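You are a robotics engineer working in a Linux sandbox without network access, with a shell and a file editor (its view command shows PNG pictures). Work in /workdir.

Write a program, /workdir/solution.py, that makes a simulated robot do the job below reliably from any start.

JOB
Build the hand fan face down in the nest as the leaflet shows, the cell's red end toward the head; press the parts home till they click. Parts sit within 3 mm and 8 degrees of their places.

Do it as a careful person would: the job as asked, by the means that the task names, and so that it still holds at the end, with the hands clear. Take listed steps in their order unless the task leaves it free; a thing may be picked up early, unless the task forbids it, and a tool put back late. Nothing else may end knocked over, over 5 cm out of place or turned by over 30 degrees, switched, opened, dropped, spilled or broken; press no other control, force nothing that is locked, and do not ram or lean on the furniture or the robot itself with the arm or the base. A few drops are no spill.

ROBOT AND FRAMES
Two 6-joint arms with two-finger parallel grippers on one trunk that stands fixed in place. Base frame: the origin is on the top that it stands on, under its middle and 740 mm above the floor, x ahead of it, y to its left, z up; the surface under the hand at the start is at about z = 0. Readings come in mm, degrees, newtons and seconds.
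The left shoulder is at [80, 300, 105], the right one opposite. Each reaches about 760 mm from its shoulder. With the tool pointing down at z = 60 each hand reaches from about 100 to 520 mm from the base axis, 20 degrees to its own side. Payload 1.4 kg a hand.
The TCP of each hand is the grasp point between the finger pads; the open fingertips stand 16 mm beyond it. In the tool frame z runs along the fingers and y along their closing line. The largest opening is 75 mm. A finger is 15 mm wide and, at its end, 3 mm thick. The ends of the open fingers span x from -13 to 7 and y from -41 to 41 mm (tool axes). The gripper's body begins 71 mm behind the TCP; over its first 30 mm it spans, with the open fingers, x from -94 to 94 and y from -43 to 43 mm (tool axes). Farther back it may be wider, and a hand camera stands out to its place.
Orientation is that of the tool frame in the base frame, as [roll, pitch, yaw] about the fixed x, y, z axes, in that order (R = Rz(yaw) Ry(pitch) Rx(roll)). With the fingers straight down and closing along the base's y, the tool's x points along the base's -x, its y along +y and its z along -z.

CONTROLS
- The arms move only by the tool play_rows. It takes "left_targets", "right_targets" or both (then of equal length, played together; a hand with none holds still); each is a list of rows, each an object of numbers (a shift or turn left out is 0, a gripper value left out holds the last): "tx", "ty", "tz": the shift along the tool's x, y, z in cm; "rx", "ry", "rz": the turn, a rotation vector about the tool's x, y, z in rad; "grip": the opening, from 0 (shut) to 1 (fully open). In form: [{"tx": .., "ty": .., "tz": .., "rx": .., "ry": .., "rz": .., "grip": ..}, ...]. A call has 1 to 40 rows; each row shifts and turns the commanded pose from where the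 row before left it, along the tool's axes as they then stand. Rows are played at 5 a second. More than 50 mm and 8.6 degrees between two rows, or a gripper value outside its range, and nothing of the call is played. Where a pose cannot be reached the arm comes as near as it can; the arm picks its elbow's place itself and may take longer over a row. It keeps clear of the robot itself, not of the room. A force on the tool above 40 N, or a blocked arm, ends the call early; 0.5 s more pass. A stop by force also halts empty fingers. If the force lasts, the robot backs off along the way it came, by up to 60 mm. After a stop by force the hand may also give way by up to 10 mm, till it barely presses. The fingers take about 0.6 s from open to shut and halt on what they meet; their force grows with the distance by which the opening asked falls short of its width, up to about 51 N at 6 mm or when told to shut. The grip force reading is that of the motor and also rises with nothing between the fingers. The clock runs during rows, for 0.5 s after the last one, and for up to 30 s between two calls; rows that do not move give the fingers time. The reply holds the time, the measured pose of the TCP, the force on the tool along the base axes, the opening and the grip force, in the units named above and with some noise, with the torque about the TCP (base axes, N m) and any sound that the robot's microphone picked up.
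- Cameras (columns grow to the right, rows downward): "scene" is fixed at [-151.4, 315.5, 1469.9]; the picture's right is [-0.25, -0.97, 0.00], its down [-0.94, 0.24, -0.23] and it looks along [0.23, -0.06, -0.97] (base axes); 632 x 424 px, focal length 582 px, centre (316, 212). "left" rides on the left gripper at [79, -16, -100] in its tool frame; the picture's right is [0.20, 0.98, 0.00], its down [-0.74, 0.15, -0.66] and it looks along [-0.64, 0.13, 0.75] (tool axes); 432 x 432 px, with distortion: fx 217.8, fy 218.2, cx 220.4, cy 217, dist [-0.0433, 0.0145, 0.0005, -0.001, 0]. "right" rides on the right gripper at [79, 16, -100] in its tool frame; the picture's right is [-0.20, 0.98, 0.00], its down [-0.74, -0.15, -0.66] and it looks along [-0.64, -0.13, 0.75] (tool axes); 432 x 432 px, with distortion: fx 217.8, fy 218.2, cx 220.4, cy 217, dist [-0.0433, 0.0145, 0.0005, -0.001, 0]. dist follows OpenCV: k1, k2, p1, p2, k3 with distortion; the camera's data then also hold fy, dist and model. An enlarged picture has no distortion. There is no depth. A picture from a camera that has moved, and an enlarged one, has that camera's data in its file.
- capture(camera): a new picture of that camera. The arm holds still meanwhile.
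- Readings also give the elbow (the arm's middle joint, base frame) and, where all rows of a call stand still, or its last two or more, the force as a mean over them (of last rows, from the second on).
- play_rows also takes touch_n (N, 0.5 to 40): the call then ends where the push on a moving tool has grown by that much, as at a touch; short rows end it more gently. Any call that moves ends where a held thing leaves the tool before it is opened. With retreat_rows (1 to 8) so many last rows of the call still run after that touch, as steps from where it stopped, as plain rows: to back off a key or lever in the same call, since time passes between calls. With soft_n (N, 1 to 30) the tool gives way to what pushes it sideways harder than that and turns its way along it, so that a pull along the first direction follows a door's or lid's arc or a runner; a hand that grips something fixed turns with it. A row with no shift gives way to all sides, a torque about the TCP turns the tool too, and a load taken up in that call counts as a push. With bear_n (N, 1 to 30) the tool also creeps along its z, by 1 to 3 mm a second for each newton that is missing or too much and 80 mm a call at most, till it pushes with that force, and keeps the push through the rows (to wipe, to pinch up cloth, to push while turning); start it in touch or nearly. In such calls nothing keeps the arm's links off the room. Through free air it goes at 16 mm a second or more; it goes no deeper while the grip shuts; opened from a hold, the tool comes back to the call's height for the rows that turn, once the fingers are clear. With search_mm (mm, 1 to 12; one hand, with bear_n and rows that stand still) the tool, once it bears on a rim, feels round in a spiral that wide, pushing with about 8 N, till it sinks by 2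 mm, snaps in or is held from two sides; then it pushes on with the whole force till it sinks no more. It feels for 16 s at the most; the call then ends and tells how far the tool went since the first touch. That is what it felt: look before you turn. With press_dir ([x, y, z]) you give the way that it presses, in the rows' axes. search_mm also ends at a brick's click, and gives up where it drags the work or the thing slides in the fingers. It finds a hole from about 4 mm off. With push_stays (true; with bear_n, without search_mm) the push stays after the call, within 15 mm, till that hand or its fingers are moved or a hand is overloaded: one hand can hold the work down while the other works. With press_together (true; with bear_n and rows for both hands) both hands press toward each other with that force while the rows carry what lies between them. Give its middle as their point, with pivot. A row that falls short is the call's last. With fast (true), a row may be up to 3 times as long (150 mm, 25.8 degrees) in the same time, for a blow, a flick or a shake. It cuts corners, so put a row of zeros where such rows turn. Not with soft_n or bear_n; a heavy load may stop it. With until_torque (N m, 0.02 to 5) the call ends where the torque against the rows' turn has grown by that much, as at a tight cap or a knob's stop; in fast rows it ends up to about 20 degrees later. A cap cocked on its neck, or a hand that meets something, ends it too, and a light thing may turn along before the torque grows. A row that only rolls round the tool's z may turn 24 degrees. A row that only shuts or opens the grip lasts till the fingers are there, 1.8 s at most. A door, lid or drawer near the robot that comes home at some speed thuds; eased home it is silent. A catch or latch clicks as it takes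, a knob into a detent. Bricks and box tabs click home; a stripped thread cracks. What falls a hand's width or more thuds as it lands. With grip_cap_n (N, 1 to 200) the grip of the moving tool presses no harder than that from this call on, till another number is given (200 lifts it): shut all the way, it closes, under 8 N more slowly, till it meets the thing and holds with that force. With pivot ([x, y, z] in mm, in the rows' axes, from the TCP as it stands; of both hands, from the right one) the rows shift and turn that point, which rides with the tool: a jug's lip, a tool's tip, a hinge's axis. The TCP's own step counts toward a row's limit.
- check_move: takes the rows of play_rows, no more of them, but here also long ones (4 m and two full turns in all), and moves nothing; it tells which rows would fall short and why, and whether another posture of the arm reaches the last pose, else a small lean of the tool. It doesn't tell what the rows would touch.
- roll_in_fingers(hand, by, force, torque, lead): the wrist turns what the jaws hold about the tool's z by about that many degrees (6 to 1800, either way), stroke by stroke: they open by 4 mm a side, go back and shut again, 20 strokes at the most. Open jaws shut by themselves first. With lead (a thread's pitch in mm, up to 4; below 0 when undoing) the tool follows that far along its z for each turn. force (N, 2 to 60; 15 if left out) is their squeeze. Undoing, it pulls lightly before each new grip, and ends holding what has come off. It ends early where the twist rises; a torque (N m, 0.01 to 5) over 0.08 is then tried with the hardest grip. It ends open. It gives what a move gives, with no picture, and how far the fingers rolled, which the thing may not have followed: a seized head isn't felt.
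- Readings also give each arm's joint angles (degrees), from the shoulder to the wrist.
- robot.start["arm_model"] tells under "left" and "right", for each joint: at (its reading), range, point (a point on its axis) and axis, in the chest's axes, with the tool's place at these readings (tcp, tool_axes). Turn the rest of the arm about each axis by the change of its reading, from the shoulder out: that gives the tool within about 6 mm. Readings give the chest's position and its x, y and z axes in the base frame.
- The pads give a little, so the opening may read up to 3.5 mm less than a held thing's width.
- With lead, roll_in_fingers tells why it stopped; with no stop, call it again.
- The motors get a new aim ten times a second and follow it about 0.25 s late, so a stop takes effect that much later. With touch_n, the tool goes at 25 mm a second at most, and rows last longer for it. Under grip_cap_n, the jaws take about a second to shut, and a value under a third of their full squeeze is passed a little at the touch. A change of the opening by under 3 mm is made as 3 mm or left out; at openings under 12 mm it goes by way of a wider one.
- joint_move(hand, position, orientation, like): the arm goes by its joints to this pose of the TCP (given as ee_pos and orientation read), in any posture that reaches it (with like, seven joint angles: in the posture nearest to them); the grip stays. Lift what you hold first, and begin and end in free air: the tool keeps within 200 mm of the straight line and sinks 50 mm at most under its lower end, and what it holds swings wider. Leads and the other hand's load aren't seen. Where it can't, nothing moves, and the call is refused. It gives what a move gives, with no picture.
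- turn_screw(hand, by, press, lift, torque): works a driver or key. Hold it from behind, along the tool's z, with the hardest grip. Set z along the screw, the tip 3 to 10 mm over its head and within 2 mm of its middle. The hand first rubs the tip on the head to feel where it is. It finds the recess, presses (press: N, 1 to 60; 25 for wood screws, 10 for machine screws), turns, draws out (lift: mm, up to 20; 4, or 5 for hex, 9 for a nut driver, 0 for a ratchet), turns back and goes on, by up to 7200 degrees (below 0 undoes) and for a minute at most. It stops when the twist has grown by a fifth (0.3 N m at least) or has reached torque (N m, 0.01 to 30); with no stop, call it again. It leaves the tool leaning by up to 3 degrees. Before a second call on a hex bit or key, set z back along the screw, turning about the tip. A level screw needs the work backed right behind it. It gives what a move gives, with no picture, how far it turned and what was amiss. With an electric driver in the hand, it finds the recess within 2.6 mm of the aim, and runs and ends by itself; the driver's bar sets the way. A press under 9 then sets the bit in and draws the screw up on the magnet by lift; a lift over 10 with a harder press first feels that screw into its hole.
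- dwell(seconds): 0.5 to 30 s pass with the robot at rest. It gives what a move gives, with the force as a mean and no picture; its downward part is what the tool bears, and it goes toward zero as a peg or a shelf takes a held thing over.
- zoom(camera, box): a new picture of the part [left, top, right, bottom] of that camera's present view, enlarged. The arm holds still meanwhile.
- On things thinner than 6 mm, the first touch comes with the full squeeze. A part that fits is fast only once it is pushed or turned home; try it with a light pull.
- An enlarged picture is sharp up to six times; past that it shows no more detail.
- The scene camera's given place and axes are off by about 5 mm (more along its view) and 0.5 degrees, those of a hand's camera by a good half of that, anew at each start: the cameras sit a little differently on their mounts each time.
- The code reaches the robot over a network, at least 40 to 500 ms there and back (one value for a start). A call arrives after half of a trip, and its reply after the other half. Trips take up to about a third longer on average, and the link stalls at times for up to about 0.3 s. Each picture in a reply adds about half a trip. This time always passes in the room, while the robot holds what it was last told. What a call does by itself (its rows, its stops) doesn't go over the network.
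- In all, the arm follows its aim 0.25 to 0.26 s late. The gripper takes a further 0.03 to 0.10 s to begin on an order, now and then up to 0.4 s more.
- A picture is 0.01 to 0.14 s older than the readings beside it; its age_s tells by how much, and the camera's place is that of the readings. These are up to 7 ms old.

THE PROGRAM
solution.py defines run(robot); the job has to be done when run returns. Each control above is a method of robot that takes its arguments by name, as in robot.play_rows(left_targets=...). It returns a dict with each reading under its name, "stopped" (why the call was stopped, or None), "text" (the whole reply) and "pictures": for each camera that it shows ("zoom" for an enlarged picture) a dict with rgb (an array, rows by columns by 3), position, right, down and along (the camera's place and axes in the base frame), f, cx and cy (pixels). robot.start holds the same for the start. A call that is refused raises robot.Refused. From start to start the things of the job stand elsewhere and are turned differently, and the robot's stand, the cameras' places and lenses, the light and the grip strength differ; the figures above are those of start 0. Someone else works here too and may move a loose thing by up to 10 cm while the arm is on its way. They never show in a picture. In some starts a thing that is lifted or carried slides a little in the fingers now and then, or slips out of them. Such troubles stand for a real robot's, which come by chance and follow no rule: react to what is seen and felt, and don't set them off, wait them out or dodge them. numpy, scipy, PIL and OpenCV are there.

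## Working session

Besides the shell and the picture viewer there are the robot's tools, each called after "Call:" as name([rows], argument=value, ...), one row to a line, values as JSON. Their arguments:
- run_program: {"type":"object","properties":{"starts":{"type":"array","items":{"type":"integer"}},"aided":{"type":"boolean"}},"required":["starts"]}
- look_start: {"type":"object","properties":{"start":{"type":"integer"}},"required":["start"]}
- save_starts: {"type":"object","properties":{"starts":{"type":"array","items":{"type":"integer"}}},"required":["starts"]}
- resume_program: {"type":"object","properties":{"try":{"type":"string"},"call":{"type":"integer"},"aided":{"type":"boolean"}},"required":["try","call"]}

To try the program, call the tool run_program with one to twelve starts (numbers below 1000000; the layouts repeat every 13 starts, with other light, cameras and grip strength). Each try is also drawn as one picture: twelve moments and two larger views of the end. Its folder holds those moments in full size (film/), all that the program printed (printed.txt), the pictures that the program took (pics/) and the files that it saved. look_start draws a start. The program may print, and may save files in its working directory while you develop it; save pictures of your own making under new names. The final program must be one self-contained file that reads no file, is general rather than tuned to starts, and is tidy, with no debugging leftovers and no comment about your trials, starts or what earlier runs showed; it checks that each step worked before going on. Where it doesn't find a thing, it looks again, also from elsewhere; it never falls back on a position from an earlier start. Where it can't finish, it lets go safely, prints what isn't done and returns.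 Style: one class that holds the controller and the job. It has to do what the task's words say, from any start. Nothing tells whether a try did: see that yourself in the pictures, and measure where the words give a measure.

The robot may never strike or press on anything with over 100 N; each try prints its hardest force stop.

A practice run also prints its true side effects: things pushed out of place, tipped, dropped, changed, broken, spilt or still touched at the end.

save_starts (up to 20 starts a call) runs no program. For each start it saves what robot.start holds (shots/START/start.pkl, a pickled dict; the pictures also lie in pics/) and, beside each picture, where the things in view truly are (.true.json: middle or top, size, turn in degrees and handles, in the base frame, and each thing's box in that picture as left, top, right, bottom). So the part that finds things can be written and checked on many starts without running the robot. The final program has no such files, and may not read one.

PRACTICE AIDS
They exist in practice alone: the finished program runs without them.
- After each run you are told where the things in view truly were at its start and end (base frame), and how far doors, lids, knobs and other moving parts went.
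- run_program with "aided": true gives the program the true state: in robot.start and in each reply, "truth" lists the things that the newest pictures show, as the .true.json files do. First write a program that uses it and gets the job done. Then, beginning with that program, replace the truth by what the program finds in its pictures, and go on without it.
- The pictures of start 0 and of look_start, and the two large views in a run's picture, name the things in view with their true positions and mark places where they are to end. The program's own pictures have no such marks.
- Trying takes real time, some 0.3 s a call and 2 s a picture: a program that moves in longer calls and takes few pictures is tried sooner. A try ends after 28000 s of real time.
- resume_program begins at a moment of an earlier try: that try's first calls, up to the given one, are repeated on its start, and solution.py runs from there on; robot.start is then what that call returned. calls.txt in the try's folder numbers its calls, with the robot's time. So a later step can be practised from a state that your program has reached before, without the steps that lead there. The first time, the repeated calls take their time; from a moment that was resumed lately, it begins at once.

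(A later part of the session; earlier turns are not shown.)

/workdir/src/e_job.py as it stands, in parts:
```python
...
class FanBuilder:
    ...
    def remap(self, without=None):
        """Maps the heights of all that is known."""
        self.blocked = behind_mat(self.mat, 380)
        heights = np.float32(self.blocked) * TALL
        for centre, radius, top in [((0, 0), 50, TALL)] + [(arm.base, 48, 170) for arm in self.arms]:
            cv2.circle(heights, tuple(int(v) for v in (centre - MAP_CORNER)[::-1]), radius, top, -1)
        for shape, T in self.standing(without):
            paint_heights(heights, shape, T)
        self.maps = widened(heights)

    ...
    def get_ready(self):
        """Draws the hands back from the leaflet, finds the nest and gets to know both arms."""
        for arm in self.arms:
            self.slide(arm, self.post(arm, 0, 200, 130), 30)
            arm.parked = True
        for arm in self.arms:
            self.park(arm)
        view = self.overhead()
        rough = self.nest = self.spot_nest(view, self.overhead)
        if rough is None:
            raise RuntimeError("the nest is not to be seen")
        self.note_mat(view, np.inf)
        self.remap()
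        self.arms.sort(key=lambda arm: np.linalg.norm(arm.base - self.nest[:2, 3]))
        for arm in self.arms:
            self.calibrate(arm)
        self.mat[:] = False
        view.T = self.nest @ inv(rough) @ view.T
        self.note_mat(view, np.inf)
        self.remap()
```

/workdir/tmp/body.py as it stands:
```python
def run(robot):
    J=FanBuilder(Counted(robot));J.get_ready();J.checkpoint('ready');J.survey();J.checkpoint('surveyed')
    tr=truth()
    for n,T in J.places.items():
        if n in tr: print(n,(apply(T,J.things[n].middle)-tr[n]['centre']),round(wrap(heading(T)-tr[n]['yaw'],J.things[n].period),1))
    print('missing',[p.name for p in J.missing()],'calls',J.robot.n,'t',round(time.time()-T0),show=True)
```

Call:
run_program(starts=[8,11,3])

```text
start 8: the program crashed; ended at 4 s after 2 calls; force stops 0; side effects: none; picture: runs/017_start8/film.png
truly, at the start (base frame, mm): front housing middle [97.0, 91.0, 13.0], turned -4.0 degrees; ceramic cooler tile middle [245.0, 384.0, 16.0], turned -100.0 degrees; round grille middle [255.0, -115.0, 6.0], turned 69.0 degrees; copper heat sink middle [421.0, 420.0, 5.0], turned -37.0 degrees; small motor middle [368.0, 389.0, 8.0], turned -45.0 degrees; bare frame middle [357.0, 277.0, 9.0], turned -161.0 degrees; driver board middle [237.0, 335.0, 19.0], turned -100.0 degrees; cell clamp middle [155.0, 180.0, 6.0], turned 83.0 degrees; wire loop middle [227.0, 286.0, 16.0], turned -100.0 degrees; open back shell middle [296.0, 45.0, 17.0], turned -25.0 degrees; trim ring middle [345.0, -123.0, 5.0], turned -17.0 degrees; parts pallet middle [237.0, 335.0, 8.0], turned -100.0 degrees; hand fan leaflet middle [573.0, 178.0, 133.0], turned -90.0 degrees; carton of trim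 rings middle [599.0, -345.0, 55.0], turned -88.0 degrees; carton of rotors middle [593.0, -155.0, 85.0], turned -89.0 degrees; carton of back shells middle [599.0, 505.0, 70.0], turned -91.0 degrees
truly, at the end (base frame, mm): front housing middle [97.0, 91.0, 13.0], turned -4.0 degrees; ceramic cooler tile middle [245.0, 384.0, 16.0], turned -100.0 degrees; round grille middle [255.0, -115.0, 6.0], turned 69.0 degrees; copper heat sink middle [421.0, 420.0, 5.0], turned -37.0 degrees; small motor middle [368.0, 389.0, 8.0], turned -45.0 degrees; small rotor middle [259.0, 463.0, 8.0], turned -82.0 degrees; bare frame middle [357.0, 277.0, 9.0], turned -161.0 degrees; driver board middle [237.0, 335.0, 19.0], turned -100.0 degrees; banded cell middle [137.0, 369.0, 9.0], turned -79.0 degrees; cell clamp middle [155.0, 180.0, 6.0], turned 83.0 degrees; wire loop middle [227.0, 286.0, 16.0], turned -100.0 degrees; open back shell middle [296.0, 45.0, 17.0], turned -25.0 degrees; trim ring middle [345.0, -123.0, 5.0], turned -17.0 degrees; parts pallet middle [237.0, 335.0, 8.0], turned -100.0 degrees; hand fan leaflet middle [573.0, 178.0, 133.0], turned -90.0 degrees; carton of trim rings middle [599.0, -345.0, 55.0], turned -88.0 degrees
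Traceback (most recent call last):
  File "solution.py", line 1236, in run
    J=FanBuilder(Counted(robot));J.get_ready();J.checkpoint('ready');J.survey();J.checkpoint('surveyed')
                                 ~~~~~~~~~~~^^
  File "solution.py", line 1055, in get_ready
    self.park(arm)
    ~~~~~~~~~^^^^^
  File "solution.py", line 907, in park
    self.travel(arm, self.post(arm, 75 * arm.outward, 200, 130))
    ~~~~~~~~~~~^^^^^^^^^^^^^^^^^^^^^^^^^^^^^^^^^^^^^^^^^^^^^^^^^
  File "solution.py", line 900, in travel
    raise RuntimeError("no free way for the %s arm" % arm.side)
RuntimeError: no free way for the left arm

start 11: the program crashed; ended at 4 s after 2 calls; force stops 0; side effects: none; picture: runs/017_start11/film.png
truly, at the start (base frame, mm): front housing middle [439.0, 216.0, 13.0], turned -7.0 degrees; round grille middle [135.0, 9.0, 6.0], turned -172.0 degrees; copper heat sink middle [246.0, 263.0, 5.0], turned -56.0 degrees; small motor middle [120.0, 234.0, 8.0], turned -175.0 degrees; small rotor middle [280.0, 344.0, 8.0], turned 137.0 degrees; bare frame middle [382.0, 417.0, 9.0], turned 7.0 degrees; driver board middle [187.0, 377.0, 19.0], turned -88.0 degrees; banded cell middle [332.0, 264.0, 9.0], turned 24.0 degrees; cell clamp middle [211.0, -151.0, 6.0], turned -110.0 degrees; wire loop middle [188.0, 327.0, 16.0], turned -88.0 degrees; open back shell middle [389.0, 43.0, 17.0], turned -13.0 degrees; trim ring middle [139.0, 114.0, 5.0], turned -117.0 degrees; carton of trim rings middle [599.0, -345.0, 55.0], turned -88.0 degrees; hand fan leaflet middle [604.0, 189.0, 133.0], turned -87.0 degrees; carton of rotors middle [593.0, -155.0, 85.0], turned -89.0 degrees; parts pallet middle [187.0, 377.0, 8.0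], turned -88.0 degrees
truly, at the end (base frame, mm): front housing middle [439.0, 216.0, 13.0], turned -7.0 degrees; ceramic cooler tile middle [186.0, 427.0, 16.0], turned -88.0 degrees; round grille middle [135.0, 9.0, 6.0], turned -172.0 degrees; copper heat sink middle [246.0, 263.0, 5.0], turned -56.0 degrees; small motor middle [120.0, 234.0, 8.0], turned -175.0 degrees; small rotor middle [280.0, 344.0, 8.0], turned 137.0 degrees; bare frame middle [382.0, 417.0, 9.0], turned 7.0 degrees; driver board middle [187.0, 377.0, 19.0], turned -88.0 degrees; banded cell middle [332.0, 264.0, 9.0], turned 24.0 degrees; cell clamp middle [211.0, -151.0, 6.0], turned -110.0 degrees; wire loop middle [188.0, 327.0, 16.0], turned -88.0 degrees; open back shell middle [389.0, 43.0, 17.0], turned -13.0 degrees; trim ring middle [139.0, 114.0, 5.0], turned -117.0 degrees; parts pallet middle [187.0, 377.0, 8.0], turned -88.0 degrees; carton of trim rings middle [599.0, -345.0, 55.0], turned -88.0 degrees; hand fan leaflet middle [604.0, 189.0, 133.0], turned -87.0 degrees
Traceback (most recent call last):
  File "solution.py", line 1236, in run
    J=FanBuilder(Counted(robot));J.get_ready();J.checkpoint('ready');J.survey();J.checkpoint('surveyed')
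                                 ~~~~~~~~~~~^^
  File "solution.py", line 1055, in get_ready
    self.park(arm)
    ~~~~~~~~~^^^^^
  File "solution.py", line 907, in park
    self.travel(arm, self.post(arm, 75 * arm.outward, 200, 130))
    ~~~~~~~~~~~^^^^^^^^^^^^^^^^^^^^^^^^^^^^^^^^^^^^^^^^^^^^^^^^^
  File "solution.py", line 900, in travel
    raise RuntimeError("no free way for the %s arm" % arm.side)
RuntimeError: no free way for the left arm

start 3: the program crashed; ended at 4 s after 2 calls; force stops 0; side effects: none; picture: runs/017_start3/film.png
truly, at the start (base frame, mm): front housing middle [244.0, 163.0, 13.0], turned -133.0 degrees; ceramic cooler tile middle [159.0, 25.0, 16.0], turned -97.0 degrees; round grille middle [261.0, -462.0, 6.0], turned -124.0 degrees; copper heat sink middle [221.0, 91.0, 5.0], turned 69.0 degrees; small motor middle [30.0, 94.0, 8.0], turned 12.0 degrees; small rotor middle [94.0, 150.0, 8.0], turned -131.0 degrees; bare frame middle [365.0, 14.0, 9.0], turned 13.0 degrees; driver board middle [153.0, -25.0, 19.0], turned -97.0 degrees; banded cell middle [380.0, -218.0, 9.0], turned -144.0 degrees; cell clamp middle [237.0, -306.0, 6.0], turned -132.0 degrees; wire loop middle [146.0, -75.0, 16.0], turned -97.0 degrees; open back shell middle [363.0, -361.0, 17.0], turned -2.0 degrees; trim ring middle [122.0, -544.0, 5.0], turned 36.0 degrees; carton of front housings middle [543.0, 345.0, 55.0], turned -92.0 degrees; hand fan leaflet middle [550.0, -183.0, 133.0], turned -86.0 degrees; carton of back shells middle [549.0, 155.0, 70.0], turned -91.0 degrees
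truly, at the end (base frame, mm): front housing middle [244.0, 163.0, 13.0], turned -133.0 degrees; ceramic cooler tile middle [159.0, 25.0, 16.0], turned -97.0 degrees; round grille middle [261.0, -462.0, 6.0], turned -124.0 degrees; copper heat sink middle [221.0, 91.0, 5.0], turned 69.0 degrees; small motor middle [30.0, 94.0, 8.0], turned 12.0 degrees; small rotor middle [94.0, 150.0, 8.0], turned -131.0 degrees; bare frame middle [365.0, 14.0, 9.0], turned 13.0 degrees; driver board middle [153.0, -25.0, 19.0], turned -97.0 degrees; banded cell middle [380.0, -218.0, 9.0], turned -144.0 degrees; cell clamp middle [237.0, -306.0, 6.0], turned -132.0 degrees; wire loop middle [146.0, -75.0, 16.0], turned -97.0 degrees; open back shell middle [363.0, -361.0, 17.0], turned -2.0 degrees; trim ring middle [122.0, -544.0, 5.0], turned 36.0 degrees; carton of front housings middle [543.0, 345.0, 55.0], turned -92.0 degrees; hand fan leaflet middle [550.0, -183.0, 133.0], turned -86.0 degrees; parts pallet middle [153.0, -25.0, 8.0], turned -97.0 degrees
Traceback (most recent call last):
  File "solution.py", line 1236, in run
    J=FanBuilder(Counted(robot));J.get_ready();J.checkpoint('ready');J.survey();J.checkpoint('surveyed')
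                                 ~~~~~~~~~~~^^
  File "solution.py", line 1055, in get_ready
    self.park(arm)
    ~~~~~~~~~^^^^^
  File "solution.py", line 907, in park
    self.travel(arm, self.post(arm, 75 * arm.outward, 200, 130))
    ~~~~~~~~~~~^^^^^^^^^^^^^^^^^^^^^^^^^^^^^^^^^^^^^^^^^^^^^^^^^
  File "solution.py", line 900, in travel
    raise RuntimeError("no free way for the %s arm" % arm.side)
RuntimeError: no free way for the left arm
```

```bash
cd /workdir; sed -i 's/behind_mat(self.mat, 380)/behind_mat(self.mat, 415)/; s/self.post(arm, 0, 200, 130), 30/self.post(arm, 0, 185, 130), 30/' src/e_job.py; ./mk tmp/body.py
```

```text
built
```

Call:
run_program(starts=[8])

```text
start 8: the program crashed; ended at 153 s after 106 calls; force stops 0; side effects: none; picture: runs/018_start8/film.png
truly, at the start (base frame, mm): front housing middle [97.0, 91.0, 13.0], turned -4.0 degrees; ceramic cooler tile middle [245.0, 384.0, 16.0], turned -100.0 degrees; round grille middle [255.0, -115.0, 6.0], turned 69.0 degrees; copper heat sink middle [421.0, 420.0, 5.0], turned -37.0 degrees; small motor middle [368.0, 389.0, 8.0], turned -45.0 degrees; bare frame middle [357.0, 277.0, 9.0], turned -161.0 degrees; driver board middle [237.0, 335.0, 19.0], turned -100.0 degrees; cell clamp middle [155.0, 180.0, 6.0], turned 83.0 degrees; wire loop middle [227.0, 286.0, 16.0], turned -100.0 degrees; open back shell middle [296.0, 45.0, 17.0], turned -25.0 degrees; trim ring middle [345.0, -123.0, 5.0], turned -17.0 degrees; parts pallet middle [237.0, 335.0, 8.0], turned -100.0 degrees; hand fan leaflet middle [573.0, 178.0, 133.0], turned -90.0 degrees; carton of trim rings middle [599.0, -345.0, 55.0], turned -88.0 degrees; carton of rotors middle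 [593.0, -155.0, 85.0], turned -89.0 degrees; carton of back shells middle [599.0, 505.0, 70.0], turned -91.0 degrees
truly, at the end (base frame, mm): front housing middle [97.0, 91.0, 13.0], turned -4.0 degrees; ceramic cooler tile middle [245.0, 384.0, 16.0], turned -100.0 degrees; round grille middle [255.0, -115.0, 6.0], turned 69.0 degrees; copper heat sink middle [421.0, 420.0, 5.0], turned -37.0 degrees; small motor middle [368.0, 389.0, 8.0], turned -45.0 degrees; small rotor middle [259.0, 463.0, 8.0], turned -82.0 degrees; bare frame middle [357.0, 277.0, 9.0], turned -161.0 degrees; driver board middle [237.0, 335.0, 19.0], turned -100.0 degrees; banded cell middle [137.0, 369.0, 9.0], turned -79.0 degrees; cell clamp middle [155.0, 180.0, 6.0], turned 83.0 degrees; wire loop middle [227.0, 286.0, 16.0], turned -100.0 degrees; open back shell middle [296.0, 45.0, 17.0], turned -25.0 degrees; trim ring middle [345.0, -123.0, 5.0], turned -17.0 degrees; parts pallet middle [237.0, 335.0, 8.0], turned -100.0 degrees
Traceback (most recent call last):
  File "solution.py", line 1236, in run
    J=FanBuilder(Counted(robot));J.get_ready();J.checkpoint('ready');J.survey();J.checkpoint('surveyed')
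                                                                     ~~~~~~~~^^
  File "solution.py", line 1195, in survey
    self.travel(arm, T)
    ~~~~~~~~~~~^^^^^^^^
  File "solution.py", line 903, in travel
    if path and not self.follow(arm, path):
                    ~~~~~~~~~~~^^^^^^^^^^^
  File "solution.py", line 771, in follow
    done = self.command(arm, aims, still=1)
  File "solution.py", line 756, in command
    reply = self.play(arm, rows[first:first + 40])
  File "solution.py", line 745, in play
    reply = self.robot.play_rows(**{arm.side + "_targets": rows}, **options)
  File "solution.py", line 1217, in g
    def g(**kw): s.n+=1;return f(**kw)
                               ~^^^^^^
Refused: row 1 steps farther than a row can; nothing moved
```

```bash
cd /workdir; cat runs/018_start8/log.txt | cut -c1-200
```

```text
  #1  left joints allow a turn about the tool's z of: [130.0, -130.0]
  #2  right joints allow a turn about the tool's z of: [130.0, -120.0]
  #3  left joints allow a turn about the tool's z of: [130.0, -120.0]
  #4  right joints allow a turn about the tool's z of: [120.0, -120.0]
nest guess [334.86 180.08   4.98] -90.18 0.73
  #7  left joints allow a turn about the tool's z of: [120.0, -110.0]
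  #8  left joints allow a turn about the tool's z of: [120.0, -110.0]
  #10  left joints allow a turn about the tool's z of: [120.0, -110.0]
mount left [-0.94  0.12 -2.73 -0.   -0.   -0.01] 0.65
  #14  left joints allow a turn about the tool's z of: [200.0, -40.0]
  #16  left joints allow a turn about the tool's z of: [200.0, -50.0]
  #18  left joints allow a turn about the tool's z of: [180.0, -70.0]
  #20  left joints allow a turn about the tool's z of: [90.0, -160.0]
  #22  left joints allow a turn about the tool's z of: [70.0, -190.0]
  #24  left joints allow a turn about the tool's z of: [40.0, -200.0]
left errors [-0.01  0.18 -0.08 -0.25  1.57 -0.05] flange [-0.12 -0.07 -2.66] sights 7
  #26  left joints allow a turn about the tool's z of: [130.0, -120.0]
  #27  right joints allow a turn about the tool's z of: [140.0, -100.0]
  #28  right joints allow a turn about the tool's z of: [140.0, -100.0]
  #30  right joints allow a turn about the tool's z of: [140.0, -100.0]
mount right [-1.1  -0.05 -1.55  0.   -0.    0.  ] 0.58
  #34  right joints allow a turn about the tool's z of: [200.0, -40.0]
  #36  right joints allow a turn about the tool's z of: [190.0, -60.0]
  #38  right joints allow a turn about the tool's z of: [180.0, -70.0]
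  #40  right joints allow a turn about the tool's z of: [170.0, -70.0]
  #42  right joints allow a turn about the tool's z of: [70.0, -170.0]
  #44  right joints allow a turn about the tool's z of: [60.0, -200.0]
right errors [-0.44  0.22  0.23  1.31  0.14 -1.4 ] flange [-0.16 -0.03 -2.46] sights 14
== checkpoint 45 ready t 89
  #46  right joints allow a turn about the tool's z of: [120.0, -130.0]
  #47  left joints allow a turn about the tool's z of: [120.0, -120.0]
  blob [154.34 177.17   8.  ] 16.7
    cooler tile 0.47 0.83 0.79 z0.0
    cell clamp 0.68 1.00 1.00 z-4.6
    wire loop 0.35 0.92 0.82 z0.4
found cell clamp [155.16 176.73  -4.62] 82 2.18
  #50  left joints allow a turn about the tool's z of: [120.0, -120.0]
  blob [233.98 340.3    8.  ] 89.6
    pallet 0.56 1.00 0.86 z-1.7
found pallet [237.11 333.65  -1.66] 80 1.99
  blob [90.81 85.19  8.  ] 46.8
    front housing 0.59 1.00 0.99 z-1.1
    trim ring 0.40 0.89 0.92 z-2.0
found front housing [94.99 89.13 -1.13] -4 2.08
  blob [ 250.23 -110.98    8.  ] 31.9
    front housing 0.31 1.00 0.39 z-0.6
    rotor 0.45 0.80 0.88 z-0.1
    wire loop 0.30 0.36 0.91 z0.1
    grille 0.71 1.00 0.87 z0.2
    trim ring 0.38 1.00 0.54 z-2.1
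found grille [ 251.39 -116.85    0.23] -1 2.15
  blob [419.15 414.8    8.  ] 14.1
    cooler tile 0.36 0.83 0.80 z0.6
    heat sink 0.52 1.00 0.85 z-0.6
    motor 0.30 0.78 0.84 z-0.6
    motor 0.32 0.81 0.92 z0.1
    driver board 0.30 0.99 0.79 z0.1
    cell clamp 0.30 0.94 0.63 z-0.3
found heat sink [420.98 415.2   -0.61] 52 1.94
  blob [377.61 392.29   8.  ] 6.7
    motor 0.59 1.00 0.39 z1.9
  pedestal [('cooler tile', np.float64(0.4)), ('driver board', 0), ('wire loop', np.float64(0.66))]
  pedestal [('cooler tile', np.float64(0.33)), ('driver board', np.float64(0.49))]
  pedestal [('cooler tile', np.float64(0.69)), ('driver board', 0)]
  #60  left joints allow a turn about the tool's z of: [110.0, -110.0]
  blob [259.61 461.95   8.  ] 23.0
    rotor 0.67 1.00 0.97 z0.3
    cell clamp 0.32 0.45 0.75 z0.4
found rotor [258.03 459.09   0.25] 42 2.15
  pedestal [('driver board', np.float64(0.56))]
  #64  left joints allow a turn about the tool's z of: [130.0, -130.0]
  blob [133.25 368.25   8.  ] 43.8
    cell 0.70 1.00 1.00 z2.7
found cell [136.37 367.69   2.74] -80 2.2
  #67  left joints allow a turn about the tool's z of: [130.0, -120.0]
  blob [374.14 391.7    8.  ] 6.5
  #70  left joints allow a turn about the tool's z of: [110.0, -110.0]
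  #72  left joints allow a turn about the tool's z of: [110.0, -110.0]
  #74  left joints allow a turn about the tool's z of: [130.0, -120.0]
  #76  left joints allow a turn about the tool's z of: [130.0, -120.0]
  #78  left joints allow a turn about the tool's z of: [120.0, -120.0]
  #80  left joints allow a turn about the tool's z of: [130.0, -120.0]
  #82  left joints allow a turn about the tool's z of: [120.0, -130.0]
  blob [348.93 280.76   8.  ] 82.3
    pallet 0.44 0.92 0.58 z-1.8
    frame 0.74 1.00 0.94 z-0.1
    back shell 0.39 1.00 0.74 z-0.6
found frame [373.71 225.61  -0.09] -161 2.21
  #85  left joints allow a turn about the tool's z of: [120.0, -120.0]
  blob [301.3   33.47   8.  ] 85.0
    pallet 0.38 0.81 0.57 z0.6
    back shell 0.69 1.00 0.88 z0.7
found back shell [314.98  88.88  15.35] -25 2.14
  blob [ 343.53 -126.66    8.  ] 37.2
    grille 0.44 0.78 0.79 z2.0
    trim ring 0.74 1.00 1.00 z1.2
found trim ring [ 341.65 -125.38    1.22] 0 2.24
  #89  left joints allow a turn about the tool's z of: [120.0, -130.0]
  #91  left joints allow a turn about the tool's z of: [130.0, -120.0]
  #92  right joints allow a turn about the tool's z of: [130.0, -130.0]
  #94  right joints allow a turn about the tool's z of: [130.0, -130.0]
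  #96  right joints allow a turn about the tool's z of: [120.0, -130.0]
  #98  right joints allow a turn about the tool's z of: [130.0, -130.0]
  #100  right joints allow a turn about the tool's z of: [120.0, -130.0]
  #102  right joints allow a turn about the tool's z of: [120.0, -130.0]
  #104  right joints allow a turn about the tool's z of: [120.0, -130.0]
```

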